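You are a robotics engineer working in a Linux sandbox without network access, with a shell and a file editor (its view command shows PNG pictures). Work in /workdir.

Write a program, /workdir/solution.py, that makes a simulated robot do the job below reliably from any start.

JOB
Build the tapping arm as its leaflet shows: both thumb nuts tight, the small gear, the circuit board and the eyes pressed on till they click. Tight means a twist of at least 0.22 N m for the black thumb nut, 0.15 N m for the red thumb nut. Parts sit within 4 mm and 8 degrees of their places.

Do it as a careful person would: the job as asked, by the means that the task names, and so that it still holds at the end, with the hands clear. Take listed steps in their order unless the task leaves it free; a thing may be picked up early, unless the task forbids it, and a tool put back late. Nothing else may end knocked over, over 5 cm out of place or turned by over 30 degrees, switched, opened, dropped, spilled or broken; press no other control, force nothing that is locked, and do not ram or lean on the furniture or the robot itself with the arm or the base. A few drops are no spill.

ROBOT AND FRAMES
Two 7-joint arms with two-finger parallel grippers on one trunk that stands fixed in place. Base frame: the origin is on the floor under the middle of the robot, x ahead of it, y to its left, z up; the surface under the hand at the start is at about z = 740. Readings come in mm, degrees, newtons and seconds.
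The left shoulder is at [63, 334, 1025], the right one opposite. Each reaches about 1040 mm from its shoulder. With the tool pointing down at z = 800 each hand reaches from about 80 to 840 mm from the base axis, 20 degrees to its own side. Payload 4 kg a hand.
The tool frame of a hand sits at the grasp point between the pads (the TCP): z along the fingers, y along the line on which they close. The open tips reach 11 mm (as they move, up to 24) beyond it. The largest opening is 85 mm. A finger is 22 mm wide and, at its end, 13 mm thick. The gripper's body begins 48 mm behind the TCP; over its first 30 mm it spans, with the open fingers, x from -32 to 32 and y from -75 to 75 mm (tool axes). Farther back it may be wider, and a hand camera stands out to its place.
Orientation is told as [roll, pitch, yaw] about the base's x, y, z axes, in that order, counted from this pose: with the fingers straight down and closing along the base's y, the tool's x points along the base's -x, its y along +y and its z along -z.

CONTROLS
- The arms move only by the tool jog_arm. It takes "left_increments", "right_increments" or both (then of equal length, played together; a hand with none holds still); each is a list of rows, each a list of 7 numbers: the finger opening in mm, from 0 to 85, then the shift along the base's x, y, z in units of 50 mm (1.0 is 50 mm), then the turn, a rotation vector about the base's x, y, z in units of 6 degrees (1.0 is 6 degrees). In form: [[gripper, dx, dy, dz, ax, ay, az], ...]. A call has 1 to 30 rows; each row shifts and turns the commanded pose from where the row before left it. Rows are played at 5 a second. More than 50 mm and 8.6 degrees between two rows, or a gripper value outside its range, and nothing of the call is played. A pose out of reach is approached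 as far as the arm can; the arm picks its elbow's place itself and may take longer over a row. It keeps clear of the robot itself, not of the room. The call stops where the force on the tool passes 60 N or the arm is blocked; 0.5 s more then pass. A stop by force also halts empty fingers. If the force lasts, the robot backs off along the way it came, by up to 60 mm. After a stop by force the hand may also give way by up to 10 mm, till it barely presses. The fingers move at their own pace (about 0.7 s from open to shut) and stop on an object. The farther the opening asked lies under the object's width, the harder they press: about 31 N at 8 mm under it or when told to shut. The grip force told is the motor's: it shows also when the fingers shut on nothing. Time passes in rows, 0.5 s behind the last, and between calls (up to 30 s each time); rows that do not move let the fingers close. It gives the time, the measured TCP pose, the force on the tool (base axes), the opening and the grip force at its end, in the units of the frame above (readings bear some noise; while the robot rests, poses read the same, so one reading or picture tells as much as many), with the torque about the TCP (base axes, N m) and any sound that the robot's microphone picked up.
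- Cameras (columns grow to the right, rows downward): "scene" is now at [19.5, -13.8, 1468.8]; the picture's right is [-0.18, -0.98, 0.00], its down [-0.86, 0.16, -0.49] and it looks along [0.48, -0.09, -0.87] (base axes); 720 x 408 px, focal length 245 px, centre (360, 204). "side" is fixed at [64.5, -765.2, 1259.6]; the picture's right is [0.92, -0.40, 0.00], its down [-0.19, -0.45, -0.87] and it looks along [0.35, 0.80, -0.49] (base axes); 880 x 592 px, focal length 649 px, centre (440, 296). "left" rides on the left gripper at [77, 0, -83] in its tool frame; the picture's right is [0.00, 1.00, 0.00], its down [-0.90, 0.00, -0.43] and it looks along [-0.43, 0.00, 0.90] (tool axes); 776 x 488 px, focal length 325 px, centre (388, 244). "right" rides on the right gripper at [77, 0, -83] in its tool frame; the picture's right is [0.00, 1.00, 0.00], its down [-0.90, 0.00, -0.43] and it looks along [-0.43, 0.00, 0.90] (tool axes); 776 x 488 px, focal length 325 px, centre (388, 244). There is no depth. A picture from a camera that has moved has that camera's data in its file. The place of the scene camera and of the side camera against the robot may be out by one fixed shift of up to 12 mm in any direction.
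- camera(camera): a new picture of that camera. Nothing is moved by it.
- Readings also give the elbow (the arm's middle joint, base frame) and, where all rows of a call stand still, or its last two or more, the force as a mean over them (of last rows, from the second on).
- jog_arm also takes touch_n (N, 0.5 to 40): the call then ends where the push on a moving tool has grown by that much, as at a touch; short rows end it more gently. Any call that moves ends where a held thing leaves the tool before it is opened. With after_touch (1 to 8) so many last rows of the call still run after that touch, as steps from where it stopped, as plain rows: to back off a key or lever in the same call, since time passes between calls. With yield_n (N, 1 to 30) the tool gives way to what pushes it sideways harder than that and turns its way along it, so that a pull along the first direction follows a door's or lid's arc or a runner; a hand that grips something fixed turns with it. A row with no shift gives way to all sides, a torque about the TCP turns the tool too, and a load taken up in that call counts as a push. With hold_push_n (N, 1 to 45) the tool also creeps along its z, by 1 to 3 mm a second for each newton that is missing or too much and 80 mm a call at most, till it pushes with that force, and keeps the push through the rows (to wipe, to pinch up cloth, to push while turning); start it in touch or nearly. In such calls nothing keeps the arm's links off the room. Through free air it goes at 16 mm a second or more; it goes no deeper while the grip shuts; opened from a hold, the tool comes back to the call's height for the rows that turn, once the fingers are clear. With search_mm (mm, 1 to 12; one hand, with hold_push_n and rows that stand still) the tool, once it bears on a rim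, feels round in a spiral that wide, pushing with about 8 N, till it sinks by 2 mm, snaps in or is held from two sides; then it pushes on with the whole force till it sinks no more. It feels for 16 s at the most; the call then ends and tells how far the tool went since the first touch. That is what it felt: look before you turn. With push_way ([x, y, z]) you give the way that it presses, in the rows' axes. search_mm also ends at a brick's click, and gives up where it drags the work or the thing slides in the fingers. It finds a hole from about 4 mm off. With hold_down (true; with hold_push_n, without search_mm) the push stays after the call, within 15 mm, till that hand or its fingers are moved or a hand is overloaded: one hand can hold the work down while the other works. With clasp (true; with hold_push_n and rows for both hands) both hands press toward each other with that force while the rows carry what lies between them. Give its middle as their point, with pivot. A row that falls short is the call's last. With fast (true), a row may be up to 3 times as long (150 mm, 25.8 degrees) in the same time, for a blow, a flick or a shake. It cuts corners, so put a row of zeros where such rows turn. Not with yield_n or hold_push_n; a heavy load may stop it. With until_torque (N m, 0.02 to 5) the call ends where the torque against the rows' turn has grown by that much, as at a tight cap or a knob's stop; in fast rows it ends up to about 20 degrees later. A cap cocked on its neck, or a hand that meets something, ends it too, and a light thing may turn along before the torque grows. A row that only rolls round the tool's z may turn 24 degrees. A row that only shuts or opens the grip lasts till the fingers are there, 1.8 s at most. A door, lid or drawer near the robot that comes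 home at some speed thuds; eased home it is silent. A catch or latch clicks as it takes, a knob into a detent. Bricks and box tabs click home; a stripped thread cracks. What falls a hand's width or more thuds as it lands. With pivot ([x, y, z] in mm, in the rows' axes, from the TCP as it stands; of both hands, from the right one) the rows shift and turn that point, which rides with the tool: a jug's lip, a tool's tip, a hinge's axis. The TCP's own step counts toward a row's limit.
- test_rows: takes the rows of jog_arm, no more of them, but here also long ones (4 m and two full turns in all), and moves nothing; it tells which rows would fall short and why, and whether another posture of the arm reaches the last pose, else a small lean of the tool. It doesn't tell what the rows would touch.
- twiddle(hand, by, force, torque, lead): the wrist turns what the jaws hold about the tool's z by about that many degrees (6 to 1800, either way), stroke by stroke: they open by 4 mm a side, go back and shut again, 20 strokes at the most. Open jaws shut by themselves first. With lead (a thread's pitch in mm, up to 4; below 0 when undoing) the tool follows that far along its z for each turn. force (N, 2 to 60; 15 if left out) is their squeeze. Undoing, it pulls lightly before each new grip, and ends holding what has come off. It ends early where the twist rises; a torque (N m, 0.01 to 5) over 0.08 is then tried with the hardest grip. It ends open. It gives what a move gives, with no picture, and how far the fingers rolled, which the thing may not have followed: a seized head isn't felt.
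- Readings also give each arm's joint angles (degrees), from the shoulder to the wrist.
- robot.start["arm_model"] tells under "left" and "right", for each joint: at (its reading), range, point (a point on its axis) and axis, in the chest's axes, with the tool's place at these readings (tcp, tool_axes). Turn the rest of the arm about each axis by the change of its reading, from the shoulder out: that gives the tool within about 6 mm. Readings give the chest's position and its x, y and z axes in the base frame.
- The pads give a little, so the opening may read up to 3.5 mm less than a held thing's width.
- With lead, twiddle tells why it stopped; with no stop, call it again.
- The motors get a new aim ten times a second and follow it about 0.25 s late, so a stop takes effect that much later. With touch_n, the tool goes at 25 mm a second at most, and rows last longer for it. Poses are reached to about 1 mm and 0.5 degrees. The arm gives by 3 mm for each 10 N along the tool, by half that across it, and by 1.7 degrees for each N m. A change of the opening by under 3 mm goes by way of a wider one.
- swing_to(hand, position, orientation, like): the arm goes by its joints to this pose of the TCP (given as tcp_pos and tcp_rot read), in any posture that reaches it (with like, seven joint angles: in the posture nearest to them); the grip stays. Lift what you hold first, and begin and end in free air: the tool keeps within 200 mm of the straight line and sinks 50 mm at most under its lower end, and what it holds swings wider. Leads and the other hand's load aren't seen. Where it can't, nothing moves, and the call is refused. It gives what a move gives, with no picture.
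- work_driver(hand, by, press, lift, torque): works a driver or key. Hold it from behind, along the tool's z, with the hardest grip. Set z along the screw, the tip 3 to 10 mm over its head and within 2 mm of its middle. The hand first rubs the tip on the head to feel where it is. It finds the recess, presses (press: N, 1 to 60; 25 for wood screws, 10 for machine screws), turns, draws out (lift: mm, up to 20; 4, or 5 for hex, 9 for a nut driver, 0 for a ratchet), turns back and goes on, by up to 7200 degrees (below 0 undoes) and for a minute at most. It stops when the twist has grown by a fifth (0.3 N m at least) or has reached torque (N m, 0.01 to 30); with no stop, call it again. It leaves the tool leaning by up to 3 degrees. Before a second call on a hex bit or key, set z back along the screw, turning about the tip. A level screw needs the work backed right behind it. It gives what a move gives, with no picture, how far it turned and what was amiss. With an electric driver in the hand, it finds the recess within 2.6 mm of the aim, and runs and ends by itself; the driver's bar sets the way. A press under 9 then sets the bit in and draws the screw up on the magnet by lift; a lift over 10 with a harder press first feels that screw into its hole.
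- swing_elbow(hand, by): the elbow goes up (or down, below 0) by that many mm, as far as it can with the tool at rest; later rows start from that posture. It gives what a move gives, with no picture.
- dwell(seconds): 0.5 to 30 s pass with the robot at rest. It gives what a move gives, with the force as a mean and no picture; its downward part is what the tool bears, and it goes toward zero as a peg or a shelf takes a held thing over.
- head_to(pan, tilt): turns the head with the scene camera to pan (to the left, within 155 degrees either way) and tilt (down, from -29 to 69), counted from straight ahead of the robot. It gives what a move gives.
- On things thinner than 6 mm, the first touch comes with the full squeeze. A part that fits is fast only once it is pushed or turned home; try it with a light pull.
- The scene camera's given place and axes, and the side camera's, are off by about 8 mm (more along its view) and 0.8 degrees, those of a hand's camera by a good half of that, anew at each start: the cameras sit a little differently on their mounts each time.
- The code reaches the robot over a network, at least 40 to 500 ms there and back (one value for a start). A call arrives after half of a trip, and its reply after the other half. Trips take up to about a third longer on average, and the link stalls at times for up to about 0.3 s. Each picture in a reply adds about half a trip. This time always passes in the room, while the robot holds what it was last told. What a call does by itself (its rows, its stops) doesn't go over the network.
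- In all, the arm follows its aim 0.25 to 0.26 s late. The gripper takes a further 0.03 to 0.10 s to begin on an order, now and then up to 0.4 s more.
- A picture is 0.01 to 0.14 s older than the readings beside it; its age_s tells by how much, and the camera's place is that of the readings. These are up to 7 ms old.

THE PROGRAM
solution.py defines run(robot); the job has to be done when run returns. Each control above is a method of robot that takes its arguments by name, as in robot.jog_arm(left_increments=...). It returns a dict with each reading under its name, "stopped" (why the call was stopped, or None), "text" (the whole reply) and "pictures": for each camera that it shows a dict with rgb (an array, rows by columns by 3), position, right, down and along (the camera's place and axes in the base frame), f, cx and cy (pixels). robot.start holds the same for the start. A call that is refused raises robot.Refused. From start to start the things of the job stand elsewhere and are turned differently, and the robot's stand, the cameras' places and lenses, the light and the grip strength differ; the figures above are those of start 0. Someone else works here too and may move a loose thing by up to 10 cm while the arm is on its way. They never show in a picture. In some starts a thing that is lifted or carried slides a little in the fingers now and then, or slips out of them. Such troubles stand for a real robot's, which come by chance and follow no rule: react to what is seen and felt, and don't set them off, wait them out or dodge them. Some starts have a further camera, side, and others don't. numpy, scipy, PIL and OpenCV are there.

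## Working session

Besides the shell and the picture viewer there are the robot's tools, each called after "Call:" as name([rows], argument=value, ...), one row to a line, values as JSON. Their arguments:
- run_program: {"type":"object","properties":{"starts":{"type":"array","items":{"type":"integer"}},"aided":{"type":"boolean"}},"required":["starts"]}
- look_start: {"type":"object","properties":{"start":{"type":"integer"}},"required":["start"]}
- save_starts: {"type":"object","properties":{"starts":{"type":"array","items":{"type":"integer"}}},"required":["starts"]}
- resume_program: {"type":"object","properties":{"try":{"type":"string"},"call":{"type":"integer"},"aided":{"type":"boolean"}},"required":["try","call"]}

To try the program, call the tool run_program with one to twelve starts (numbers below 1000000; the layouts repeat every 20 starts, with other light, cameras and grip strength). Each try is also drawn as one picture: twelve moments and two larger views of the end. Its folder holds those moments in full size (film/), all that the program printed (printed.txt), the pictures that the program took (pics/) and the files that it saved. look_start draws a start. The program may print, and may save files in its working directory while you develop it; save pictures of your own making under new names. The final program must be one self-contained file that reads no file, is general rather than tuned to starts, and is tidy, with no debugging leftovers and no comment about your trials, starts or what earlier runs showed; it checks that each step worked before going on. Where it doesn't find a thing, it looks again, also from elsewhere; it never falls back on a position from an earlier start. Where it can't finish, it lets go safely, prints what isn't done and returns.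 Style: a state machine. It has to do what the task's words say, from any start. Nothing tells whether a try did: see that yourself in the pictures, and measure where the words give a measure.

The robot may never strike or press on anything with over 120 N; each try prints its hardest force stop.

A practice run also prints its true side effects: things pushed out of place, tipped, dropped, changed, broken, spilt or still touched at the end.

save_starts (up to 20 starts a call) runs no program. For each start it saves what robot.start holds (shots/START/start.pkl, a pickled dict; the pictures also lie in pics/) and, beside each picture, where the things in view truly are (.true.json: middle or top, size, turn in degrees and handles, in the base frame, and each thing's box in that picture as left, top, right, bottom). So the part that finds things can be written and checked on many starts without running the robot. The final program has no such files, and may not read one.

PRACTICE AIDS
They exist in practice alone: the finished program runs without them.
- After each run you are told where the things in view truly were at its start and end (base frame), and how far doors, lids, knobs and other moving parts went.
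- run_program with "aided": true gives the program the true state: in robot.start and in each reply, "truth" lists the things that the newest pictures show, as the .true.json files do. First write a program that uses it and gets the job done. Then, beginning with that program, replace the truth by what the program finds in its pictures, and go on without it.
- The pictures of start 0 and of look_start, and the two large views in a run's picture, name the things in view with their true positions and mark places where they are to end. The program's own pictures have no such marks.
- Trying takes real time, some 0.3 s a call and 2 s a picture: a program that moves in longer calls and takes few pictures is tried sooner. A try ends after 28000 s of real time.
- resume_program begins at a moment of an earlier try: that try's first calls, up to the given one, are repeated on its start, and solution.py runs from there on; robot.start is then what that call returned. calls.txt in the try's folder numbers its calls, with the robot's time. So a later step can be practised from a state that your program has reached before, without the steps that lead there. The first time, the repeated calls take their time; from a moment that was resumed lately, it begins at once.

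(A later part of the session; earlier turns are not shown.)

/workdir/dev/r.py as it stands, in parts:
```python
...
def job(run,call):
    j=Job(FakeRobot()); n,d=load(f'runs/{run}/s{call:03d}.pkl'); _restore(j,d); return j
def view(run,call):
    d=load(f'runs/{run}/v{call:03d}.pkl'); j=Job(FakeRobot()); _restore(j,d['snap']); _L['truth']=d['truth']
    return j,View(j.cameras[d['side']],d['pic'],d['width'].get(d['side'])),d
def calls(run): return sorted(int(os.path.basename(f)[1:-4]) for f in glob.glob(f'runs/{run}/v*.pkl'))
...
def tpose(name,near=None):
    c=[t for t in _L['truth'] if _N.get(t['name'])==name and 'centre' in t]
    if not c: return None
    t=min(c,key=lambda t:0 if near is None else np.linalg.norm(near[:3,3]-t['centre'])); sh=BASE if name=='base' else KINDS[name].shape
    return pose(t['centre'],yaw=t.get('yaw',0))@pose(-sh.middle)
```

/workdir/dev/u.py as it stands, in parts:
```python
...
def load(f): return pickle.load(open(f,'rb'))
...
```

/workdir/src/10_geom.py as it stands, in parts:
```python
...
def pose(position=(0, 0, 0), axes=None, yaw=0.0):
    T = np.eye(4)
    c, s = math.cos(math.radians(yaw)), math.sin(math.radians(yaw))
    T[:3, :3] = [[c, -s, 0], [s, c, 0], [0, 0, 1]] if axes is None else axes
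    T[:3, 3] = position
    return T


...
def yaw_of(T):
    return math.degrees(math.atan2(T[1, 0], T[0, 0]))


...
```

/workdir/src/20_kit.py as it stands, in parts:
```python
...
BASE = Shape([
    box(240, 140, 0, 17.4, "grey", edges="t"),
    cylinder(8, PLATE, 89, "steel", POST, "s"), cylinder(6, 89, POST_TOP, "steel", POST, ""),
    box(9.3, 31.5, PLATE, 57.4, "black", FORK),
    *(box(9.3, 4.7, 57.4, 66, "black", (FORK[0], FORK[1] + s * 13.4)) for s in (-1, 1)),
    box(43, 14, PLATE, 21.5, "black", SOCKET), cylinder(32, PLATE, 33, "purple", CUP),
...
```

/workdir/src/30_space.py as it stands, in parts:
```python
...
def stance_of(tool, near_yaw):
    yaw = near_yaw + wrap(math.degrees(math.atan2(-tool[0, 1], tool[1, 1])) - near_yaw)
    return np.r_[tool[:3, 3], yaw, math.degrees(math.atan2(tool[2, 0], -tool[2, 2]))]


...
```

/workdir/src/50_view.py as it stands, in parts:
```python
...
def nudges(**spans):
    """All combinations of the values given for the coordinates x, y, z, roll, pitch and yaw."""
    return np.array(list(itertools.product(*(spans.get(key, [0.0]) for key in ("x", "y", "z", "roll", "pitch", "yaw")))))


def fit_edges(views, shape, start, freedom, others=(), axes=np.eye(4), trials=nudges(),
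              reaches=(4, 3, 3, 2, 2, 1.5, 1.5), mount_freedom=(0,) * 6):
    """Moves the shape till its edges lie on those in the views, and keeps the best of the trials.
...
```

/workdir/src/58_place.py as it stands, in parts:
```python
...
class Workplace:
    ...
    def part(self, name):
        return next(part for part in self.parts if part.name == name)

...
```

```bash
cd /workdir && cat src/58_place.py; cat dev/hook.py dev/mk.py dev/r.py dev/v.py dev/u.py
```

```text
# --------------------------------------------------------------------------
# What is known of the workplace, and how pictures add to it
# --------------------------------------------------------------------------

LIKELY, CLEAR = 0.45, 0.3
ON_A_LEVEL = (3, 3, 0, 0, 0, 5)
UNKNOWN_THINGS = Shape([box(BENCH_DEPTH + 40, 1500, 0, 100, "wood", (BENCH_DEPTH / 2, -730))])
PLATE_ONLY = Shape(BASE.solids[:1])


class Part:
    """A part of the kit. Its pose is None while it is not known where it is."""

    def __init__(self, step):
        self.step, self.name, self.kind = step, step.name, KINDS[step.name]
        self.shape, self.pose, self.fitted = self.kind.shape, None, False

    @property
    def foot(self):
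        """The height at which it waits to be picked up."""
        return TABLE + (5 if self.name == "tapper" else 0)


class Workplace:
    def __init__(self):
        self.bench = self.leaflet = self.base = self.block = None
        self.parts = [Part(step) for step in STEPS]
        self.rough = True

    def part(self, name):
        return next(part for part in self.parts if part.name == name)

    def seat(self, part):
        parent = self.base if part.step.parent == "base" else self.part(part.step.parent).pose
        return pose(apply(parent, part.step.seat[:3, 3]), yaw=yaw_of(parent @ part.step.seat))

    def things(self, *without):
        """Shapes and poses of the loose things on the bench."""
        found = [(part.shape, part.pose) for part in self.parts] + [(BASE, self.base), (BLOCK, self.block)]
        return [(shape, T) for shape, T in found if T is not None and not any(T is other for other in without)]

    @property
    def face(self):
        return FACE, self.leaflet @ FACE_ON_LEAFLET

    def screens(self, *without):
        """All that may hide something from a camera."""
        return self.things(*without) + [self.face]

    def relief(self, *without):
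        bodies = self.things(*without) + [(SURROUNDINGS, self.bench), (LEAFLET, self.leaflet)]
        if self.rough:
            bodies += [(LEAFLET, shifted(self.leaflet, (-20, y, 0))) for y in (-20, 20)]
        if self.rough or self.part("tapper").pose is None:
            bodies.append((UNKNOWN_THINGS, self.bench))
        return Relief(bodies)

    def move_base(self, T):
        for part in self.parts:
            if part.fitted:
                part.pose = T @ inverse(self.base) @ part.pose
        self.base = T

    def read_overview(self, view):
        """Finds base, bench and leaflet roughly, in a picture of the whole bench."""
        if not learn_wood([view], (500, 0), 330):
            return False
        found = [match([view], BASE, T, 45, 180) for T in patches([view], BASE, TABLE, (150, -500), (950, 500), 3)]
        base_score, base = max(found, key=lambda option: option[0], default=(0, None))
        if base_score < 0.6:
            return False
        _, bench = match([view], BENCH, pose(base[:3, 3] + [-200, 400, 0]), 300, 0)
        bench_score, bench = match([view], BENCH, bench, 40, 0, probes=border_probes)
        _, face = match([view], FACE, shifted(bench, (380, -400, 0)) @ FACE_ON_LEAFLET, 120, 0, [(BASE, base)])
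        face_score, face = match([view], FACE, face, 25, 6, [(BASE, base)], probes=border_probes)
        self.base, self.bench, self.leaflet = base, bench, face @ inverse(FACE_ON_LEAFLET)
        return min(bench_score, face_score) > 0.2

    def calibrate(self, views):
        """Finds the base and the camera's place on its mount, from one hand's pictures of the base."""
        camera, guess, corners = views[0].camera, self.base, BASE.solids[0].corners[4:]
        camera.mount = pose()
        if not learn_wood(views, guess[:2, 3], 250):
            return False
        views = [view for view in views if verdict([view], BASE, guess)[1] > 0.5]
        found = [(view, *match([view], BASE, guess, 36, 5, depth=True)) for view in views]
        found = [(view, view.project(apply(T, corners))) for view, score, T in found if score > LIKELY]
        if len(found) < 3:
            return False

        def misfit(x):
            camera.mount = nudged(pose(), x[6:])
            errors = [view.project(apply(nudged(guess, x[:6]), corners)) - pixels for view, pixels in found]
            return np.r_[np.ravel(errors) / 2, x / [30, 30, 1e-3, 1e-3, 1e-3, 5, 5, 5, 8, 0.6, 0.6, 0.6]]

        x = np.zeros(12)
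        for _ in range(3):
            rates = np.array([misfit(x + step) - misfit(x) for step in 1e-3 * np.eye(12)]).T / 1e-3
            x = x - np.linalg.lstsq(rates, misfit(x), rcond=None)[0]
        camera.mount = nudged(pose(), x[6:])
        fit = fit_edges([view for view, _ in found], BASE, nudged(guess, x[:6]), (3, 3, 0, 0, 0, 1),
                        reaches=(6, 5, 4, 4, 3, 3, 2, 2, 2, 1.5, 1.5, 1.5), mount_freedom=(4, 4, 8, 0.5, 0.5, 0.5))
        if fit.support < CLEAR:
            return False
        if self.rough:
            shift = fit.pose[:3, 3] - guess[:3, 3]
            self.bench, self.leaflet = shifted(self.bench, shift), shifted(self.leaflet, shift)
        self.base = fit.pose
        return True

    def read_room(self, views):
        """Finds leaflet and bench exactly."""
        others = [(BASE, self.base)]
        face_score, face = match(views, *self.face, 25, 3, others, probes=border_probes)
        bench_score, bench = match(views, BENCH, self.bench, 30, 0, others + [(FACE, face)], probes=border_probes)
        if min(face_score, bench_score) > 0.3:
            self.leaflet, self.bench, self.rough = face @ inverse(FACE_ON_LEAFLET), bench, False
        return not self.rough

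    def candidates(self, views, part):
        """Scores and poses of what might be that part."""
        shape, others, corner = part.shape, self.screens(), self.bench[:2, 3]
        screens = [self.face, (PLATE_ONLY, self.base)]
        count = 7 if shape.solids[0].colour in ("white", "black") else 4
        for guess in patches(views, shape, part.foot, corner + [0, -980], corner + [BENCH_DEPTH, 0], count, screens):
            best = best_views(views, shape, guess, others, 3)
            if best:
                score, T = match(best[:1], shape, guess, 0.6 * shape.radius + 5, part.kind.period / 2, others)
                if score > CLEAR:
                    yield np.mean([match([view], shape, T, 3.9, 0, others)[0] for view in best]), T

    def identify(self, views):
        """Looks for the parts whose places are not known. No two of them get the same place."""
        missing = [part for part in self.parts if part.pose is None]
        places, options = [], {}
        for name, part in {part.name: part for part in missing}.items():
            for score, T in self.candidates(views, part):
                if score < LIKELY or any(shape.distance(apply(inverse(P), apply(T, part.shape.middle))) < 2
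                                         for shape, P in self.things(self.block)):
                    continue
                near = [np.linalg.norm(T[:2, 3] - place) < 12 for place in places]
                if not any(near):
                    places.append(T[:2, 3])
                key = name, (near + [True]).index(True)
                options[key] = max(options.get(key, (0, None)), (score, T), key=lambda option: option[0])
        table = np.array([[options.get((part.name, k), (0,))[0] for k in range(len(places))] for part in missing])
        for row, column in zip(*linear_sum_assignment(table.reshape(len(missing), len(places)), maximize=True)):
            if table[row, column] > 0:
                missing[row].pose = options[missing[row].name, column][1]
        tapper = self.part("tapper")
        if tapper in missing and tapper.pose is not None:
            self.block = match(views, BLOCK, pose((*tapper.pose[:2, 3], TABLE)), 2, 45, self.screens(self.block))[1]

    def pinpoint(self, view, part):
        """The exact pose of a loose part in a picture from close by, if it is about where it was."""
        kind, others = part.kind, self.screens(part.pose, self.block)
        score, T = match([view], part.shape, part.pose, 10, 12 if kind.period else 0, others)
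        if score < CLEAR:
            return None
        turns = tooth_turns(kind) + ([180] if kind.period == 360 else [])
        fits = [fit_edges([view], part.shape, turned(T, turn_), ON_A_LEVEL, others,
                          trials=nudges(x=(0, -1.5, 1.5), y=(0, -1.5, 1.5))) for turn_ in turns]
        fit = max(fits, key=lambda fit: fit.support)
        return fit.pose if fit.support > CLEAR else None

    def track_base(self, view):
        """Brings the base's pose up to date from a picture from close by."""
        others = self.screens(self.base)
        fit = fit_edges([view], BASE, self.base, (5, 5, 0, 0, 0, 3), others,
                        trials=nudges(x=(0, -3, 3), y=(0, -3, 3)), reaches=(6, 4, 3, 2, 2, 1.5, 1.5))
        if fit.support > CLEAR:
            self.move_base(fit.pose)
        return fit.support > CLEAR

    def track_fitted(self, view, part):
        """The like for a part that has been put on; the forearm may swing and droop on its pin."""
        loose = part.name == "forearm"
        axes = pose((-37.5, 0, 7)) if loose else pose()
        freedom = (0.5, 0.5, 0.5, 1, 3, 6) if loose else (1.5, 1.5, 0.2, 0, 0, 3)
        trials = nudges(yaw=(0, -2, 2, -4, 4, -7, 7), pitch=(0, 3)) if loose else nudges(yaw=tooth_turns(part.kind))
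        fit = fit_edges([view], part.shape, part.pose, freedom, self.screens(part.pose), axes, trials)
        if fit.support > CLEAR:
            part.pose = fit.pose
        return fit.support > CLEAR

    def track_held(self, view, part, tool, grip):
        """The like for the part in the jaws, which may have slid or turned between the pads."""
        axes = inverse(part.pose) @ tool @ pose((0, 0, tip_reach(grip.width) - 8))
        fit = fit_edges([view], part.shape, part.pose, (3, 0.3, 2, 0.5, 3, 10 if part.kind.teeth else 1), (), axes,
                        nudges(x=(0, -2, 2), yaw=tooth_turns(part.kind)))
        if fit.support > CLEAR:
            part.pose = fit.pose
        return fit.support > CLEAR


def tooth_turns(kind):
    """Turns that between them bring a toothed outline near to any position of its teeth."""
    return list(np.linspace(-180, 180, 4, endpoint=False) / kind.teeth) if kind.teeth else [0.0]
# ---- dev hook
import pickle,time,base64
np.set_printoptions(precision=1,suppress=True,linewidth=200)
_N={'arm base':'base','blue motor':'motor','yellow battery':'battery','orange spacer':'spacer','big white gear':'big gear','teal upper arm':'upper arm','brass ring':'ring','white forearm':'forearm','purple tapper':'tapper','small red gear':'small gear','green circuit board':'board','black thumb nut':'black nut','red thumb nut':'red nut','googly eye':'eye'}
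_L=dict(n=0,truth=[],log=[],job=None,state='')
_call=Link.call
def _c(self,control,**k):
    _L['n']+=1
    r=_call(self,control,**k)
    if control=='camera':
        _L['truth']=r.get('truth') or []; j=_L['job']
        pickle.dump(dict(pic=r['pictures'][k['camera']],side=k['camera'],truth=_L['truth'],state=_L['state'],snap=_snap(j),tool={s:a.tool for s,a in j.arms.items()},width={s:a.width for s,a in j.arms.items()}),open('v%03d.pkl'%_L['n'],'wb'))
    st=r.get('stopped'); h=r.get('heard')
    if st or h: print('    >',_L['n'],control,'TOUCH' if st and 'changed by as much' in st else (st or '')[:150],h or '')
    return r
Link.call=_c
def _snap(j):
    p=j.place; g=j.grasp
    return dict(bench=p.bench,leaflet=p.leaflet,base=p.base,block=p.block,rough=p.rough,parts=[{k:v for k,v in q.__dict__.items() if k not in('step','kind','shape')} for q in p.parts],
      cams={n:(c.mount,c.wood) for n,c in j.cameras.items()},part=p.parts.index(j.part) if j.part else None,opening={s:a.opening for s,a in j.arms.items()},
      grasp=g and (g.cost,g.side,j.part.kind.grips.index(g.grip) if j.part and g.grip in j.part.kind.grips else 0,g.pick,g.place),
      rest={k:v for k,v in j.__dict__.items() if k not in('link','place','arms','cameras','part','grasp')})
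def _restore(j,d):
    p=j.place
    for k in('bench','leaflet','base','block','rough'): setattr(p,k,d[k])
    for q,x in zip(p.parts,d['parts']): q.__dict__.update(x)
    for n,(m,w) in d['cams'].items(): j.cameras[n].mount,j.cameras[n].wood=m,w
    j.part=None if d['part'] is None else p.parts[d['part']]; j.__dict__.update(d['rest'])
    for s,o in d['opening'].items(): j.arms[s].opening=o
    if d['grasp'] and j.part: g=d['grasp']; j.grasp=Grasp(g[0],g[1],j.part.kind.grips[g[2]],g[3],g[4])
def _err(name,T):
    c=[t for t in _L['truth'] if _N.get(t['name'])==name and 'centre' in t]
    if T is None or not c: return f'{name}:-'
    sh=BASE if name=='base' else KINDS[name].shape; m=apply(T,sh.middle)
    t=min(c,key=lambda t:np.linalg.norm(m-t['centre'])); per=360 if name=='base' else KINDS[name].period
    return f"{name}:{m-t['centre']}"+(' y%.1f'%wrap(yaw_of(T)-t.get('yaw',0),per) if per else '')+(' t%.0f/%s'%(tilt_of(T),t.get('tilt')) if tilt_of(T)>1.5 or t.get('tilt') else '')
_fit=fit_edges
def fit_edges(*a,**k):
    f=_fit(*a,**k); n=next((n for n,x in KINDS.items() if x.shape is a[1]),'base')
    _L.setdefault('sup',{}); _L['sup'][n]=max(_L['sup'].get(n,0),f.support); return f
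_enter=Job.enter
def _e(self,state):
    n=state.__name__; _L.update(job=self,state=n,sup={}); n0=_L['n']; t=time.process_time()
    pickle.dump((n,_snap(self)),open('s%03d.pkl'%n0,'wb'))
    try: return _enter(self,state)
    finally:
        p=self.part; x=''
        if n=='survey': x=' '.join(f'{s}{c.mount[:3,3]}' for s,c in self.cameras.items())+' '+_err('base',self.place.base)+' missing '+str([q.name for q in self.place.parts if q.pose is None])
        if n=='choose' and p and self.grasp: x=f'== {p.name} {self.grasp.side} {self.grasp.cost:.1f} w{self.grasp.grip.width:.0f} lean {self.grasp.pick[4]:.0f}'+(f' via {self.spot[:2,3]}' if self.spot is not None else '')
        if n in('approach','align','release') and p: x=_err(p.name,p.pose)
        if n in('align','release'): x+=' '+_err('base',self.place.base)
        if n=='align' and p.step.parent!='base': x+=' '+_err(p.step.parent,self.place.part(p.step.parent).pose)
        if n=='take': x='w%.1f'%self.arm.width
        if n in('lower','press','tighten') and self.held is not None: x='gap %.1f F%s'%(self.gap(),np.array(self.arm.reading('ft_force')))
        if n not in('carry','prepare'): print(n0,n,x,' '.join('%s=%.2f'%(k[:3],v) for k,v in _L['sup'].items()),'[%.0fs]'%(time.process_time()-t) if time.process_time()-t>4 else '')
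Job.enter=_e
RESUME=None
def run(robot):
    j=Job(robot); _L['job']=j
    if RESUME:
        _L['n']=RESUME[0]; n,d=pickle.loads(base64.b64decode(RESUME[1])); _restore(j,d); j.run(getattr(j,RESUME[2] or n))
    else: j.run()
    print('END clock',j.link.readings.get('clock'),'calls',_L['n'])
"""python dev/mk.py [dev | resume RUN CALL [state]] -> solution.py"""
import sys,glob,os,base64
s=''.join(open(f).read() for f in sorted(glob.glob('src/*.py')))
if len(sys.argv)>1:
    h=open('dev/hook.py').read()
    if sys.argv[1]=='resume':
        c=int(sys.argv[3]); h=h.replace('RESUME=None','RESUME=%r'%((c,base64.b64encode(open(f'runs/{sys.argv[2]}/s{c:03d}.pkl','rb').read()).decode(),(sys.argv+[None])[4]),))
    if os.environ.get('X'): h+='\n'+open(os.environ['X']).read()
    s+='\n\n'+h
open('solution.py','w').write(s); compile(s,'solution.py','exec'); print(len(s.splitlines()),'lines')
import sys; sys.path.insert(0,'dev')
from world import *
exec(src(99)); exec(open('dev/hook.py').read().split('_call=Link.call')[0]); exec('def _snap'+open('dev/hook.py').read().split('def _snap')[1].split('_fit=fit_edges')[0])
class FakeRobot:
    start={f'{s}_width':85 for s in SIDES}
    class Refused(Exception): pass
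def job(run,call):
    j=Job(FakeRobot()); n,d=load(f'runs/{run}/s{call:03d}.pkl'); _restore(j,d); return j
def view(run,call):
    d=load(f'runs/{run}/v{call:03d}.pkl'); j=Job(FakeRobot()); _restore(j,d['snap']); _L['truth']=d['truth']
    return j,View(j.cameras[d['side']],d['pic'],d['width'].get(d['side'])),d
def calls(run): return sorted(int(os.path.basename(f)[1:-4]) for f in glob.glob(f'runs/{run}/v*.pkl'))
exec('def draw'+open('dev/v.py').read().split('def draw')[1])
def tpose(name,near=None):
    c=[t for t in _L['truth'] if _N.get(t['name'])==name and 'centre' in t]
    if not c: return None
    t=min(c,key=lambda t:0 if near is None else np.linalg.norm(near[:3,3]-t['centre'])); sh=BASE if name=='base' else KINDS[name].shape
    return pose(t['centre'],yaw=t.get('yaw',0))@pose(-sh.middle)
import sys; sys.path.insert(0,'dev')
from world import *
exec(src(59))
def tr(L):
    P={};e=0
    for t in L:
        n=NAMES.get(t['name'],t['name'].split()[-1])
        if n=='eye': e+=1; n=f'eye {e}'
        P[n]=pose((*t['centre'][:2],t.get('foot_top_z',[740])[0]),yaw=t.get('yaw',0))
    return P
def kind(n): return KINDS['eye' if n.startswith('eye') else n]
S8=(0,2,4,7,8,11,15,18)
def shots(s,side,run='011'):
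    return {os.path.basename(f)[:-4]:load(f) for f in sorted(glob.glob(f'runs/{run}_start{s}/{side}_*.pkl'))}
def draw(v,shape,T,size=300,r=None,others=(),dots=True):
    a=v.project(apply(T,shape.corners)); c=(a.max(0)+a.min(0))/2; r=r or (a.max(0)-a.min(0)).max()*.65
    im=gam(crop(v.rgb,c,r,size),.7); s=size/2/r
    eye=apply(inverse(T),v.eye); p,t,o=shape.edges(eye); uv=v.project(apply(T,p)); ok=v.shows(uv)&~shape.hides(o,eye)&~hidden(apply(T,o),v.eye,others)
    if dots:
      for p in uv[ok]: cv2.circle(im,tuple(np.round(((p-c)*s+size/2)*16).astype(int)),10,(0,255,255),-1,cv2.LINE_AA,4)
    return im
import os; os.environ["OMP_NUM_THREADS"]="1"; os.environ["OPENBLAS_NUM_THREADS"]="1"
import pickle, numpy as np, cv2, glob
from PIL import Image
def load(f): return pickle.load(open(f,'rb'))
def sheet(ims,cols,out,scale=1):
    ims=[cv2.resize(i,None,fx=scale,fy=scale,interpolation=cv2.INTER_CUBIC) if scale!=1 else i for i in ims]
    h=max(i.shape[0] for i in ims); w=max(i.shape[1] for i in ims)
    rows=(len(ims)+cols-1)//cols
    W=np.zeros((h*rows,w*cols,3),np.uint8)
    for k,i in enumerate(ims): W[(k//cols)*h:(k//cols)*h+i.shape[0],(k%cols)*w:(k%cols)*w+i.shape[1]]=i
    Image.fromarray(W).save(out)
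import os
from scipy.spatial.transform import Rotation as Rot
np.set_printoptions(precision=3,suppress=True,linewidth=160)
def camRT(p):
    R=np.stack([p['right'],p['down'],p['along']],1).astype(float)
    U,_,V=np.linalg.svd(R); return U@V, np.array(p['position'],float)
def proj0(p,X):
    R,t=camRT(p); q=(np.asarray(X,float)-t)@R
    return q[...,:2]/q[...,2:]*p['f']+[p['cx']-.5,p['cy']-.5]
def gam(im,g=0.7): return (255*(im/255.)**g).astype(np.uint8)
def crop(im,c,r,size):
    s=size/(2*r); M=np.array([[s,0,size/2-s*c[0]],[0,s,size/2-s*c[1]]])
    return cv2.warpAffine(im,M,(size,size),flags=cv2.INTER_CUBIC)
```

```bash
cd /workdir && cat src/60_job.py; cat dev/t7.py; cat dev/world.py
```

```text
# --------------------------------------------------------------------------
# The job, as a state machine: each state is a method that returns the next
# --------------------------------------------------------------------------

HOVER = 55.0
PARKING = {side: unwound(side, (260, 620 * sign, 1100, 100 * sign, 0)) for side, sign in SIDES.items()}
# Places on the bench, from its near left corner, at which each hand looks.
SIGHTS = {"left": [(120, -130), (350, -90)], "right": [(120, -720), (360, -690)]}
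PATIENCE = 6


class Setback(Exception):
    """Something did not go as planned; the job goes on from what is known."""


class Defeat(Exception):
    """The job cannot be finished."""


class Job:
    def __init__(self, robot):
        self.link, self.place = Link(robot), Workplace()
        self.arms = {side: Arm(self.link, side) for side in SIDES}
        self.cameras = {name: Camera(name) for name in ("scene", *SIDES)}
        self.part = self.grasp = self.held = self.spot = None
        self.setbacks = 0

    def run(self, state=None):
        state = state or self.prepare
        while state:
            try:
                state = self.enter(state)
            except (Setback, self.link.robot.Refused) as setback:
                print(f"{state.__name__}: {setback}")
                self.setbacks += 1
                state = self.recover if self.setbacks <= PATIENCE else self.give_up
            except Defeat as defeat:
                print(f"{state.__name__}: {defeat}")
                state = None if state == self.give_up else self.give_up

    def enter(self, state):
        return state()

    # ---- Means that the states share

    @property
    def arm(self):
        return self.arms[self.grasp.side]

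    def check(self, stopped):
        if stopped:
            raise Setback(stopped)

    def travel(self, arm, goal, opening=None):
        """Takes a hand, and what it holds, along a clear route. The other hand gets out of the way first."""
        for other in self.arms.values():
            if other is not arm and goal is not PARKING[arm.side]:
                self.park(other)
        loaded = self.held is not None and arm is self.arm
        load = apply(self.held, self.part.shape.underside) if loaded else None
        relief = self.place.relief(self.part.pose) if loaded else self.place.relief()
        route = find_route(arm.side, arm.stance, goal, relief, max(arm.width, opening or 0), load)
        if route is None:
            raise Setback("there is no clear way")
        self.check(arm.move(route[0]) or arm.move(*route[1:], opening=opening, rest=1))

    def park(self, arm):
        if np.linalg.norm((arm.stance - PARKING[arm.side])[:3]) > 20:
            self.travel(arm, PARKING[arm.side])

    def look(self, arm):
        if self.held is not None:
            self.part.pose = self.arm.tool @ self.held
        picture = self.link.call("camera", camera=arm.side)["pictures"][arm.side]
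        return View(self.cameras[arm.side], picture, arm.width)

    def look_at(self, arm, target, distance, twist=None, aside=0.0):
        """A list with a view of the target, empty if the hand cannot get one."""
        relief = self.place.relief()
        stances = viewpoints(arm.side, target, distance, relief, [self.place.face], aside)
        if twist is not None:
            stances = stances[np.abs(twist_of(arm.side, stances) - twist) < 35]
        for stance in stances[:3]:
            if find_route(arm.side, arm.stance, stance, relief, 85):
                self.travel(arm, stance, 85)
                return [self.look(arm)]
        return []

    # ---- States: getting to know the workplace

    def prepare(self):
        """Both hands go up, into an elbow-up posture and out of the head's view."""
        for side, arm in self.arms.items():
            sign = SIDES[side]
            self.check(arm.move(at_height(arm.stance, 1130), opening=85))
            self.link.call("swing_to", hand=side, position=[370, 330 * sign, 1130], orientation=[0, 0, 70 * sign],
                           like=[0, 0, 0, 90, 0, 90, 110])
            self.check(arm.move(PARKING[side]))
        return self.overview

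    def overview(self):
        for aim in (None, (0, 55), (-20, 48), (20, 48)):
            if aim:
                self.link.call("head_to", pan=aim[0], tilt=aim[1])
            picture = self.link.call("camera", camera="scene")["pictures"]["scene"]
            if self.place.read_overview(View(self.cameras["scene"], picture)):
                return self.survey
        raise Defeat("the base, the bench or the leaflet is not to be seen")

    def survey(self):
        """Each hand's camera is calibrated on the base; then the parts are looked for in all its pictures."""
        place, views = self.place, []
        for side, arm in self.arms.items():
            own = []
            for k, twist in enumerate((60, 120, 180, 180, 240, 300)[::SIDES[side]]):
                own += self.look_at(arm, apply(place.base, (0, 0, 25)), 270, twist, 90 * (-1) ** k)
            for x, y in SIGHTS[side]:
                own += self.look_at(arm, apply(place.bench, (x, y, 0)), 330)
            if not own or not place.calibrate(own):
                raise Setback(f"the {side} hand's camera did not find the base")
            views += own
        if not place.read_room(views):
            raise Setback("the leaflet or the bench was not found again")
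        place.identify(views)
        return self.choose

    def search(self):
        """Looks all over the bench for the part, each time from elsewhere."""
        views = []
        for twist, distance in ((None, 300), (100, 260), (260, 260)):
            for side, arm in self.arms.items():
                for x, y in SIGHTS[side] + [(130, -400 + 100 * SIDES[side])]:
                    views = self.look_at(arm, apply(self.place.bench, (x, y, 0)), distance, twist)
                    if views:
                        self.place.identify(views)
                    if self.part.pose is not None:
                        return self.choose
        raise Defeat(f"the {self.part.name} is not to be found")

    # ---- States: fetching a part

    def choose(self):
        """Takes the leaflet's next part and plans how to carry it, if need be by way of a free spot."""
        self.part = part = next((part for part in self.place.parts if not part.fitted), None)
        if part is None:
            return self.finish
        if part.pose is None:
            return self.search
        relief, seat = self.place.relief(part.pose), self.place.seat(part)
        leans = (0,) if part.step.thread else LEANS
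        direct = grasps(part.kind, part.pose, seat, relief, leans)
        self.grasp, self.spot = direct[0] if direct else None, None
        if not direct or direct[0].cost > 7:
            best = direct[0].cost - 2 if direct else np.inf
            for spot in free_spots(part, seat, relief, self.place.bench):
                first, second = grasps(part.kind, part.pose, spot, relief), grasps(part.kind, spot, seat, relief, leans)
                if first and second and max(first[0].cost, second[0].cost) < best:
                    best, self.grasp, self.spot = max(first[0].cost, second[0].cost), first[0], spot
        if self.grasp is None:
            raise Defeat(f"no hand can take the {part.name} to its place")
        return self.approach

    def approach(self):
        """Looks at the part from just above it; it may have been moved meanwhile."""
        part, grasp, arm = self.part, self.grasp, self.arm
        self.travel(arm, grasp.pick + HOVER * UP, min(85, grasp.grip.width + PLAY_AT_PICK))
        view, before = self.look(arm), part.pose
        part.pose = self.place.pinpoint(view, part)
        if part.pose is None:
            self.place.identify([view])
            raise Setback(f"the {part.name} is not where it was")
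        turn_ = wrap(yaw_of(part.pose) - yaw_of(before), part.kind.period) if part.kind.period else 0.0
        if np.linalg.norm(part.pose[:2, 3] - before[:2, 3]) > 6 or abs(turn_) > 10:
            return self.choose
        grasp.pick = grip_stance(grasp.grip, part.pose, grasp.pick[3] + turn_, grasp.pick[4])
        return self.take

    def take(self):
        part, grasp, arm = self.part, self.grasp, self.arm
        above = min(part.shape.high[2] - grasp.grip.floor + 6, 30)
        self.check(arm.move(grasp.pick + (above + 10) * UP, pace=15) or arm.move(grasp.pick + above * UP, pace=5)
                   or arm.move(grasp.pick, pace=3, touch_n=5))
        arm.set_jaws(0)
        if not -4 < arm.width - grasp.grip.width < 2:
            raise Setback(f"the jaws did not close on the {part.name}")
        self.held = centred(inverse(arm.tool) @ part.pose, grasp.grip)
        return self.carry

    # ---- States: putting it on

    def target(self):
        """The stance that brings the held part to its seat, or to the spot where it is to be set down."""
        goal = self.place.seat(self.part) if self.spot is None else self.spot
        return delivery(self.part.kind, self.held, goal, self.grasp.place[3])

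    def entry(self):
        return self.part.step.entry if self.spot is None else 2.0

    def carry(self):
        self.travel(self.arm, self.target() + (self.entry() + 14) * UP)
        return self.align

    def align(self):
        """Measures the part in the jaws and its seat in one picture, and brings the one over the other."""
        part, place, arm = self.part, self.place, self.arm
        view = self.look(arm)
        if place.track_held(view, part, arm.tool, self.grasp.grip):
            self.held = inverse(arm.tool) @ part.pose
        if self.spot is None:
            if not place.track_base(view):
                raise Setback("the base is not where it was")
            if part.step.parent != "base":
                place.track_fitted(view, place.part(part.step.parent))
        self.check(arm.home_in(self.target() + (self.entry() + 4) * UP))
        return self.lower

    def gap(self):
        return self.arm.stance[2] - self.target()[2]

    def sink(self):
        self.arm.shift((0, 0, -self.gap() - 4), pace=1.5, touch_n=3)

    def lower(self):
        """Goes down till the part touches; where it stops short, it feels for the way in."""
        step = self.part.step
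        self.link.sounds.clear()
        self.sink()
        if self.spot is not None:
            return self.release
        allowed = 1.5 + step.thread + (step.entry - 3 if step.clicks else 0)
        for _ in range(2):
            if self.gap() > allowed and "snap" not in self.link.sounds:
                self.arm.push(6, search_mm=3)
                self.sink()
        if self.gap() > allowed:
            raise Setback(f"the {step.name} stopped {self.gap():.1f} mm short")
        return self.press if step.clicks else self.tighten if step.thread else self.release

    def press(self):
        for newtons in (6, 10, 14, 18, 22, 26):
            if "snap" not in self.link.sounds:
                self.arm.push(newtons, rows=4, yield_n=3)
        self.arm.push(1)
        if "snap" not in self.link.sounds:
            raise Setback(f"the {self.part.name} did not click")
        return self.release

    def tighten(self):
        step, arm = self.part.step, self.arm
        seat_height = self.target()[2]
        for _ in range(8):
            reply = self.link.call("twiddle", hand=arm.side, by=720, torque=step.torque, lead=step.lead)
            if "torque asked for" in (reply["stopped"] or ""):
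                break
        else:
            raise Defeat(f"the {step.name} does not get tight")
        if abs(arm.stance[2] - seat_height) > 2.5:
            raise Defeat(f"the {step.name} got tight {arm.stance[2] - seat_height:.1f} mm from its seat")
        return self.release

    def release(self):
        """Lets go, rises, and checks that the part has stayed where it belongs."""
        part, place, arm = self.part, self.place, self.arm
        goal = place.seat(part) if self.spot is None else self.spot
        part.pose = pose(goal[:3, 3], yaw=yaw_of(arm.tool @ self.held))
        self.held = None
        arm.set_jaws(max(arm.width, self.grasp.grip.width + PLAY_AT_PLACE))
        self.check(arm.shift((0, 0, HOVER), pace=12))
        if self.spot is None:
            part.fitted = True
            view = self.look(arm)
            place.track_base(view)
            place.track_fitted(view, part)
            self.setbacks = 0
        return self.choose

    # ---- States: setbacks and the end

    def recover(self):
        if self.place.rough:
            return self.prepare if self.place.base is None else self.overview
        if self.held is None:
            if self.grasp:
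                self.arm.set_jaws(max(self.arm.width, self.grasp.grip.width + PLAY_AT_PICK))
                self.arm.shift((0, 0, 30))
            return self.choose
        if self.arm.width < self.grasp.grip.width - 6:
            self.held = self.part.pose = None
            return self.choose
        self.arm.shift((0, 0, max(0, self.entry() + 14 - self.gap())), pace=8)
        return self.carry

    def finish(self):
        for arm in self.arms.values():
            self.park(arm)
        print("The tapping arm is built.")

    def give_up(self):
        print("Not done:", ", ".join(part.name for part in self.place.parts if not part.fitted))


def run(robot):
    Job(robot).run()
from r import *
run='013_start13'; C=calls(run); ims=[]
for c in C:
    j,v,d=view(run,c)
    if d['state']=='approach' and j.part.name in('small gear','big gear','spacer') and len(ims)<3:
        p=j.part; T=tpose(p.name); 
        f=max((fit_edges([v],p.shape,turned(shifted(T,(-1,0,0)),a),(3,3,5,0,0,5),trials=nudges(x=(0,-1.5,1.5),y=(0,-1.5,1.5),z=(0,-3,3))) for a in tooth_turns(p.kind)),key=lambda f:f.support)
        print(c,p.name,f.support,f.pose[:3,3]-T[:3,3]); ims.append(draw(v,p.shape,f.pose,400))
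sheet(ims,3,'dev/t.png')
import sys; sys.path.insert(0,'dev')
from u import *
import json,time
def src(upto=99):
    return ''.join(open(f).read() for f in sorted(glob.glob('src/*.py')) if int(os.path.basename(f)[:2])<=upto)
NAMES={'arm base':'base','blue motor':'motor','yellow battery':'battery','orange spacer':'spacer','big white gear':'big gear','teal upper arm':'upper arm','brass ring':'ring','white forearm':'forearm','purple tapper':'tapper','small red gear':'small gear','green circuit board':'board','black thumb nut':'black nut','red thumb nut':'red nut','googly eye':'eye'}
def truth(s):
    T={}
    for f in sorted(glob.glob(f'shots/{s%20}/pics/*.true.json')):
        for t in json.load(open(f))['things']: T[(t['name'],tuple(t['centre']))]=t
    out={}; e=0
    for (n,c),t in sorted(T.items()):
        n=NAMES.get(n,n.split()[-1])
        if n=='eye': e+=1; n=f'eye {e}'
        out[n]=(c[0],c[1],t['foot_top_z'][0],t['yaw'])
    return out
```

View /workdir/dev/t.png

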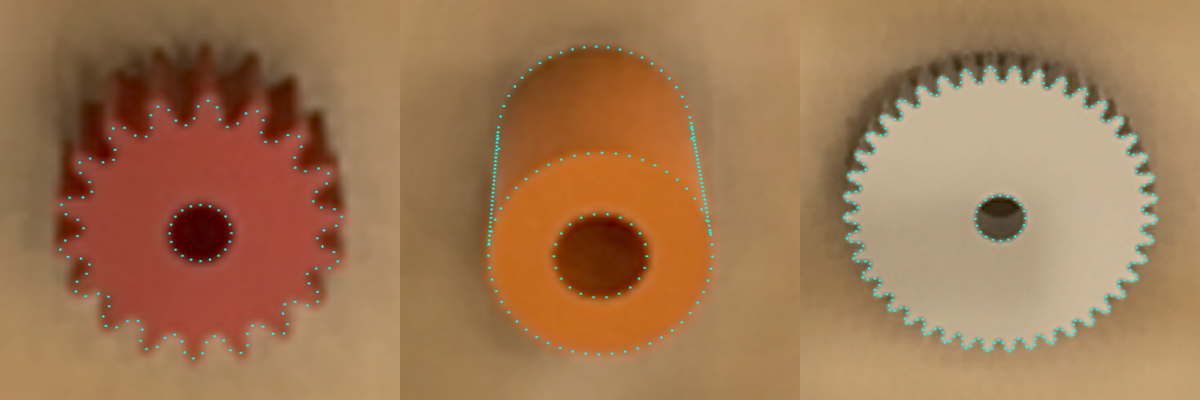

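```bash
cd /workdir && cat runs/013_start13/printed.txt | cut -c1-220; ls runs/013_start13 | head -100 | tr '\n' ' '; python - <<'E'
import json,glob
for f in sorted(glob.glob('shots/13/pics/*.true.json'))[:1]:
    print(json.load(open(f)).keys())
T={}
for f in sorted(glob.glob('shots/13/pics/*.true.json')):
    for t in json.load(open(f))['things']: T[t['name']]=t
for t in T.values(): print({k:v for k,v in t.items() if k!='box'})
E
```

```text
6 overview   
7 survey scene[0. 0. 0.] left[-2.6  4.7 -4.1] right[ 2.8 -1.4 -2.9] base:[ 0.4 -0.3 -0. ] y0.1 missing [] bas=0.49 [39s]
57 choose == battery left 3.3 w48 lean 0  
57 approach battery:[-2.  -0.3  0.5] y0.1 bat=0.47 
62 take w48.1  
68 align battery:[-3.6 -0.2 -1.9] y0.3 base:[ 0.4 -0.3 -0. ] y0.1 bat=0.49 bas=0.29 
align: the base is not where it was
69 recover   
72 align battery:[-5.   0.1 -3.9] y-0.1 base:[ 0.4 -0.3 -0. ] y0.1 bat=0.66 bas=0.30 
align: the base is not where it was
73 recover   
76 align battery:[-5.1 -0.  -4.2] y0.2 t0/1 base:[ 0.4 -0.3 -0. ] y0.1 bat=0.64 bas=0.30 
align: the base is not where it was
77 recover   
80 align battery:[-5.1  0.4 -4. ] y0.1 t0/1 base:[ 0.4 -0.3 -0. ] y0.1 bat=0.66 bas=0.29 
align: the base is not where it was
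81 recover   
84 align battery:[-5.3  0.6 -4.6] y0.1 t0/1 base:[-2.2 -0.  -0. ] y-0.4 bat=0.70 bas=0.33 
    > 87 jog_arm TOUCH 
    > 88 jog_arm stopped in row 5 (left hand): it sank and bears again, or is held from two sides; the commanded pose is now the measured one 
86 lower gap -4.4 F[-0.4  0.1  0.2]  
89 release battery:[-2.3 -0.2  0.6] y0.3 base:[-2.2  0.2 -0. ] y-0.2 bas=0.33 bat=0.65 
92 choose == motor left 1.4 w40 lean 8  
92 approach motor:[-1.9  0.5  0.5] y0.7 mot=0.53 
95 take w39.8  
101 align motor:[-2.4  0.3 -0.5] y-0.5 t2/0 base:[-1.9 -0.1 -0. ] y0.1 mot=0.57 bas=0.36 
    > 107 jog_arm TOUCH 
    > 108 jog_arm stopped in row 5 (left hand): it sank and bears again, or is held from two sides; the commanded pose is now the measured one 
    > 109 jog_arm TOUCH 
106 lower gap -0.2 F[0.5 0.7 0.5]  
109 release motor:[-1.9  0.2  0.5] y0.2 base:[-1.6 -0.  -0. ] y0.2 bas=0.53 mot=0.49 
112 choose == board right 5.3 w50 lean 16  
112 approach board:[-0.1 -0.1  0. ] y-0.3 boa=0.75 
117 take w50.0  
123 align board:[ 0.7 -1.1 -1. ] y-0.4 t3/0 base:[ 0.9 -0.2 -0. ] y0.2 boa=0.67 bas=0.48 
    > 129 jog_arm TOUCH snap
128 lower gap -0.7 F[-2.1  0.3 -0.8]  
129 press gap -0.7 F[-3.1 -0.1  0.9]  
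130 release board:[ 0.6 -1.   0. ] y0.0 base:[ 1.  -0.3 -0. ] y0.2 bas=0.51 boa=0.79 
133 choose == small gear left 0.6 w21 lean 0  
133 approach small gear:[-2.3  0.3  0.5] sma=0.36 
138 take w20.9  
144 align small gear:[-2.3 -1.3 -0.6] base:[-1.5  0.1 -0. ] y0.2 motor:[-1.6  0.4  0.5] y1.8 sma=0.30 bas=0.43 mot=0.38 
    > 147 jog_arm TOUCH 
    > 148 jog_arm stopped in row 5 (left hand): it sank and bears again, or is held from two sides; the commanded pose is now the measured one snap
    > 149 jog_arm TOUCH 
146 lower gap 0.7 F[-0.1  0.3  1.1]  
149 press gap 0.7 F[0.1 0.6 2.4]  
150 release small gear:[-1.9 -0.6 -1. ] base:[-1.4 -0.2 -0. ] y0.2 bas=0.51 sma=0.30 
153 choose == spacer left 0.8 w21 lean 0  
153 approach spacer:[-1.  -0.2  0.5] spa=0.69 
156 take w19.1  
162 align spacer:[-1.1  0.1  0.4] t1/1 base:[-1.7 -0.2 -0. ] y0.2 spa=0.68 bas=0.49 
    > 166 jog_arm TOUCH 
    > 167 jog_arm stopped in row 5 (left hand): it sank and bears again, or is held from two sides; the commanded pose is now the measured one 
    > 168 jog_arm TOUCH 
165 lower gap 0.9 F[-0.6 -0.3  0.1]  
168 release spacer:[-1.1 -0.2  0.5] base:[-1.7 -0.  -0. ] y0.2 bas=0.45 spa=0.60 
171 choose == big gear left 0.0 w50 lean 0  
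171 approach big gear:[-3. -0.  0.] big=0.21 
approach: the big gear is not where it was
174 recover   
176 choose == big gear left 0.0 w50 lean 0  
176 approach big gear:[-3.5 -0.   0. ] big=0.22 
approach: the big gear is not where it was
179 recover   
181 choose == big gear left 0.0 w50 lean 0  
181 approach big gear:[-3.5 -0.   0. ] big=0.21 
approach: the big gear is not where it was
184 recover   
186 choose == big gear left 0.0 w50 lean 0  
186 approach big gear:[-3. -0.  0.] big=0.22 
approach: the big gear is not where it was
189 recover   
191 choose == big gear left 0.0 w50 lean 0  
191 approach big gear:[-3.5 -0.   0. ] big=0.22 
approach: the big gear is not where it was
194 recover   
196 choose == big gear left 0.0 w50 lean 0  
196 approach big gear:[-3.5 -0.   0. ] big=0.22 
approach: the big gear is not where it was
199 recover   
201 choose == big gear left 0.0 w50 lean 0  
201 approach big gear:[-3.5 -0.   0. ] big=0.23 
approach: the big gear is not where it was
Not done: big gear, upper arm, ring, black nut, forearm, tapper, red nut, eye, eye
204 give_up   
END clock 437.7 calls 204
calls.txt film film.png pics printed.txt s000.pkl s006.pkl s007.pkl s057.pkl s062.pkl s066.pkl s068.pkl s069.pkl s070.pkl s072.pkl s073.pkl s074.pkl s076.pkl s077.pkl s078.pkl s080.pkl s081.pkl s082.pkl s084.pkl s086.pkl s089.pkl s092.pkl s095.pkl s099.pkl s101.pkl s106.pkl s109.pkl s112.pkl s117.pkl s121.pkl s123.pkl s128.pkl s129.pkl s130.pkl s133.pkl s138.pkl s142.pkl s144.pkl s146.pkl s149.pkl s150.pkl s153.pkl s156.pkl s160.pkl s162.pkl s165.pkl s168.pkl s171.pkl s174.pkl s176.pkl s179.pkl s181.pkl s184.pkl s186.pkl s189.pkl s191.pkl s194.pkl s196.pkl s199.pkl s201.pkl s204.pkl solution.py v007.pkl v010.pkl v013.pkl v016.pkl v019.pkl v022.pkl v025.pkl v028.pkl v031.pkl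 v036.pkl v039.pkl v042.pkl v045.pkl v048.pkl v051.pkl v054.pkl v057.pkl v062.pkl v069.pkl v073.pkl v077.pkl v081.pkl v085.pkl v092.pkl v095.pkl v102.pkl v112.pkl v117.pkl v124.pkl v133.pkl v138.pkl v145.pkl v153.pkl dict_keys(['time_s', 'things'])
{'name': 'arm base', 'centre': [542.0, 16.0, 786.0], 'size': [240.0, 140.0, 92.0], 'yaw': -86.0, 'tilt': 0, 'foot_top_z': [740.0, 831.0]}
{'name': 'blue motor', 'centre': [430.0, 191.0, 759.0], 'size': [40.0, 20.0, 39.0], 'yaw': -93.0, 'tilt': 0, 'foot_top_z': [740.0, 779.0]}
{'name': 'yellow battery', 'centre': [588.0, 289.0, 749.0], 'size': [48.0, 26.0, 19.0], 'yaw': 108.0, 'tilt': 0, 'foot_top_z': [740.0, 759.0]}
{'name': 'orange spacer', 'centre': [608.0, 234.0, 754.0], 'size': [21.0, 21.0, 29.0], 'yaw': -9.0, 'tilt': 0, 'foot_top_z': [740.0, 769.0]}
{'name': 'big white gear', 'centre': [490.0, 273.0, 745.0], 'size': [51.0, 51.0, 10.0], 'yaw': -110.0, 'tilt': 0, 'foot_top_z': [740.0, 750.0]}
{'name': 'teal upper arm', 'centre': [652.0, -350.0, 759.0], 'size': [138.0, 28.0, 38.0], 'yaw': 170.0, 'tilt': 0, 'foot_top_z': [740.0, 778.0]}
{'name': 'brass ring', 'centre': [384.0, 128.0, 744.0], 'size': [24.0, 24.0, 9.0], 'yaw': 52.0, 'tilt': 0, 'foot_top_z': [740.0, 749.0]}
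{'name': 'white forearm', 'centre': [421.0, -203.0, 750.0], 'size': [100.0, 52.0, 20.0], 'yaw': -108.0, 'tilt': 0, 'foot_top_z': [740.0, 760.0]}
{'name': 'purple tapper', 'centre': [505.0, -340.0, 790.0], 'size': [16.0, 16.0, 90.0], 'yaw': -90.0, 'tilt': 0, 'foot_top_z': [745.0, 835.0]}
{'name': 'small red gear', 'centre': [396.0, 245.0, 746.0], 'size': [21.0, 21.0, 13.0], 'yaw': 126.0, 'tilt': 0, 'foot_top_z': [740.0, 753.0]}
{'name': 'green circuit board', 'centre': [408.0, 46.0, 746.0], 'size': [50.0, 26.0, 12.0], 'yaw': 116.0, 'tilt': 0, 'foot_top_z': [740.0, 752.0]}
{'name': 'black thumb nut', 'centre': [469.0, -441.0, 747.0], 'size': [34.0, 34.0, 14.0], 'yaw': -61.0, 'tilt': 0, 'foot_top_z': [740.0, 754.0]}
{'name': 'red thumb nut', 'centre': [513.0, -283.0, 746.0], 'size': [26.0, 26.0, 12.0], 'yaw': -168.0, 'tilt': 0, 'foot_top_z': [740.0, 752.0]}
{'name': 'googly eye', 'centre': [565.0, -180.0, 747.0], 'size': [17.0, 17.0, 14.0], 'yaw': -7.0, 'tilt': 0, 'foot_top_z': [740.0, 754.0]}
{'name': 'leaflet', 'centre': [742.0, -10.0, 873.0], 'size': [420.0, 193.0, 265.0], 'yaw': -90.0, 'tilt': 0, 'foot_top_z': [740.0, 1005.0]}
```

```bash
cd /workdir && cat > dev/t8.py <<'E'
from r import *
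run='013_start13'; C=calls(run)
V=[]
for c in C:
    j,v,d=view(run,c)
    V.append((c,d['state'],d['side'],j,v,d,tpose('base')))
    print(c,d['state'],d['side'],j.part and j.part.name, stance_of(d['tool'][d['side']],0) if d['side']!='scene' else '', d['pic'].get('age_s'), v.focal)
j0=job(run,57)
cam=j0.cameras['left']; print(cam.mount[:3,3],Rotation.from_matrix(cam.mount[:3,:3]).as_rotvec(degrees=True).round(2).tolist())
sv=[x[4] for x in V if x[1]=='survey' and x[2]=='left']
al=[x[4] for x in V if x[1]=='align' and x[2]=='left' and x[0]<=85]
for v in sv+al: v.camera=cam
m0=cam.mount.copy()
def show(t,f): print(t,'sup %.2f'%f.support,f.pose[:3,3].round(2).tolist(),round(yaw_of(f.pose),2),cam.mount[:3,3].round(2).tolist(),Rotation.from_matrix(cam.mount[:3,:3]).as_rotvec(degrees=True).round(2).tolist())
for v in sv+al[-1:]:
    cam.mount=m0.copy(); show('single',fit_edges([v],BASE,j0.place.base,(3,3,0,0,0,1),trials=nudges(x=(0,-2,2),y=(0,-2,2))))
for k in range(3):
    f=fit_edges(sv,BASE,j0.place.base,(3,3,0,0,0,1),reaches=(3,2,2,1.5,1.5,1.5),mount_freedom=(4,4,8,.5,.5,.5)); show('survey',f)
for k in range(4):
    f=fit_edges(sv+al[-1:],BASE,j0.place.base,(3,3,0,0,0,1),reaches=(6,5,4,3,2,2,1.5,1.5,1.5),mount_freedom=(4,4,8,.5,.5,.5)); show('all',f)
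E
cd /workdir && python dev/t8.py
```

```text
7 overview scene None  0.077 259.5
10 survey left None [615.2 -10.4 936.8  60.3   6.2] 0.099 324.9
13 survey left None [462.   78.8 938.4  59.8   5.8] 0.105 324.9
16 survey left None [577.9  99.  938.6 140.1   6.3] 0.072 324.9
19 survey left None [488.  -60.2 937.4 159.7   6.1] 0.092 324.9
22 survey left None [ 462.4   81.6  940.3 -139.7    6. ] 0.096 324.9
25 survey left None [ 550.9  -78.5  932.7 -140.1   18. ] 0.102 324.9
28 survey left None [460.6 238.  973.5  40.3   6. ] 0.089 324.9
31 survey left None [691.2 278.8 973.  119.7   6.1] 0.076 324.9
36 survey right None [470.9 -41.7 939.1 -60.2   5.7] 0.072 324.9
39 survey right None [ 610.1  -40.4  937.6 -119.8    5.7] 0.092 324.9
42 survey right None [ 495.9   95.6  939.2 -160.1    5.8] 0.094 324.9
45 survey right None [ 610.9  -41.2  939.3 -120.1    6. ] 0.093 324.9
48 survey right None [ 526.9  105.7  939.3 -180.     6.2] 0.077 324.9
51 survey right None [454.4 -18.  939.7 120.1   5.9] 0.09 324.9
54 survey right None [ 469.  -356.3  973.8   60.1    6.1] 0.095 324.9
57 survey right None [ 708.1 -328.2  971.5  179.8    6. ] 0.101 324.9
62 approach left battery [ 588.   286.1  824.3 -161.3    0.3] 0.096 324.9
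69 align left battery [ 503.6    0.4  810.7 -175.9   -0. ] 0.088 324.9
73 align left battery [ 506.    -0.3  812.4 -176.3   -0. ] 0.097 324.9
77 align left battery [ 506.9    0.7  813.2 -175.8   -0.6] 0.074 324.9
81 align left battery [ 507.2    0.8  813.5 -175.8   -0.6] 0.077 324.9
85 align left battery [ 507.1    0.9  814.2 -175.8   -0.6] 0.097 324.9
92 release left battery [ 503.8    1.7  843.7 -175.7   -0.7] 0.096 324.9
95 approach left motor [424.6 191.2 829.7 171.6   8.1] 0.096 324.9
102 align left motor [ 516.4   79.9  815.2 -176.4    8.2] 0.087 324.9
112 release left motor [ 514.6   79.7  848.  -176.    10.6] 0.078 324.9
117 approach right board [ 404.8   44.9  820.  -155.2   16. ] 0.098 324.9
124 align right board [594.6 -62.3 800.7   4.4  16. ] 0.098 324.9
133 release right board [598.6 -61.  839.2   4.   18.9] 0.105 324.9
138 approach left small gear [ 393.6  244.4  822.5 -165.1   -0.1] 0.082 324.9
145 align left small gear [ 521.5   79.   840.  -160.8    0.1] 0.075 324.9
153 release left small gear [ 516.6   79.4  869.5 -160.8    0.6] 0.084 324.9
156 approach left spacer [610.  233.9 832.2 105.3   0.2] 0.101 324.9
163 align left spacer [554.7  82.2 882.3 168.9  -0. ] 0.089 324.9
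171 release left spacer [557.3  83.5 851.6 169.4  -1.4] 0.077 324.9
174 approach left big gear [487.4 272.7 817.6 179.8  -0.1] 0.079 324.9
179 approach left big gear [ 488.7  272.6  819.4 -179.7    0. ] 0.091 324.9
184 approach left big gear [484.5 274.1 816.2 179.8   0.1] 0.093 324.9
189 approach left big gear [ 485.6  273.6  818.2 -179.7   -0.2] 0.074 324.9
194 approach left big gear [487.9 272.4 817.5 179.8   0.3] 0.081 324.9
199 approach left big gear [ 486.1  272.6  816.7 -179.7   -0.1] 0.083 324.9
204 approach left big gear [485.8 272.3 817.6 179.7  -0.1] 0.074 324.9
[-2.6  4.7 -4.1] [0.72, -0.16, -0.22]
single sup 0.49 [540.33, 16.11, 740.0] -85.79 [-2.63, 4.69, -4.11] [0.72, -0.16, -0.22]
single sup 0.51 [540.41, 15.83, 740.0] -85.93 [-2.63, 4.69, -4.11] [0.72, -0.16, -0.22]
single sup 0.46 [540.13, 15.89, 740.0] -85.86 [-2.63, 4.69, -4.11] [0.72, -0.16, -0.22]
single sup 0.49 [540.52, 15.9, 740.0] -85.86 [-2.63, 4.69, -4.11] [0.72, -0.16, -0.22]
single sup 0.58 [540.64, 15.93, 740.0] -85.76 [-2.63, 4.69, -4.11] [0.72, -0.16, -0.22]
single sup 0.49 [540.23, 15.8, 740.0] -85.8 [-2.63, 4.69, -4.11] [0.72, -0.16, -0.22]
single sup 0.51 [540.64, 15.4, 740.0] -85.95 [-2.63, 4.69, -4.11] [0.72, -0.16, -0.22]
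single sup 0.52 [539.78, 14.94, 740.0] -85.75 [-2.63, 4.69, -4.11] [0.72, -0.16, -0.22]
single sup 0.31 [540.21, 16.36, 740.0] -85.95 [-2.63, 4.69, -4.11] [0.72, -0.16, -0.22]
survey sup 0.23 [541.9, 15.87, 740.0] -85.84 [-2.63, 4.4, -4.36] [0.65, -0.13, -0.32]
survey sup 0.26 [541.68, 15.86, 740.0] -85.79 [-2.3, 4.04, -4.46] [0.57, -0.17, -0.43]
survey sup 0.27 [541.7, 15.82, 740.0] -85.83 [-1.99, 3.55, -4.54] [0.48, -0.21, -0.47]
all sup 0.44 [540.43, 15.86, 740.0] -85.85 [-2.28, 4.69, -4.18] [0.71, -0.22, -0.22]
all sup 0.44 [540.44, 15.86, 740.0] -85.84 [-2.29, 4.86, -4.18] [0.74, -0.22, -0.21]
all sup 0.44 [540.44, 15.86, 740.0] -85.84 [-2.29, 4.93, -4.17] [0.75, -0.22, -0.21]
all sup 0.44 [540.44, 15.86, 740.0] -85.84 [-2.3, 4.97, -4.16] [0.76, -0.22, -0.21]
```

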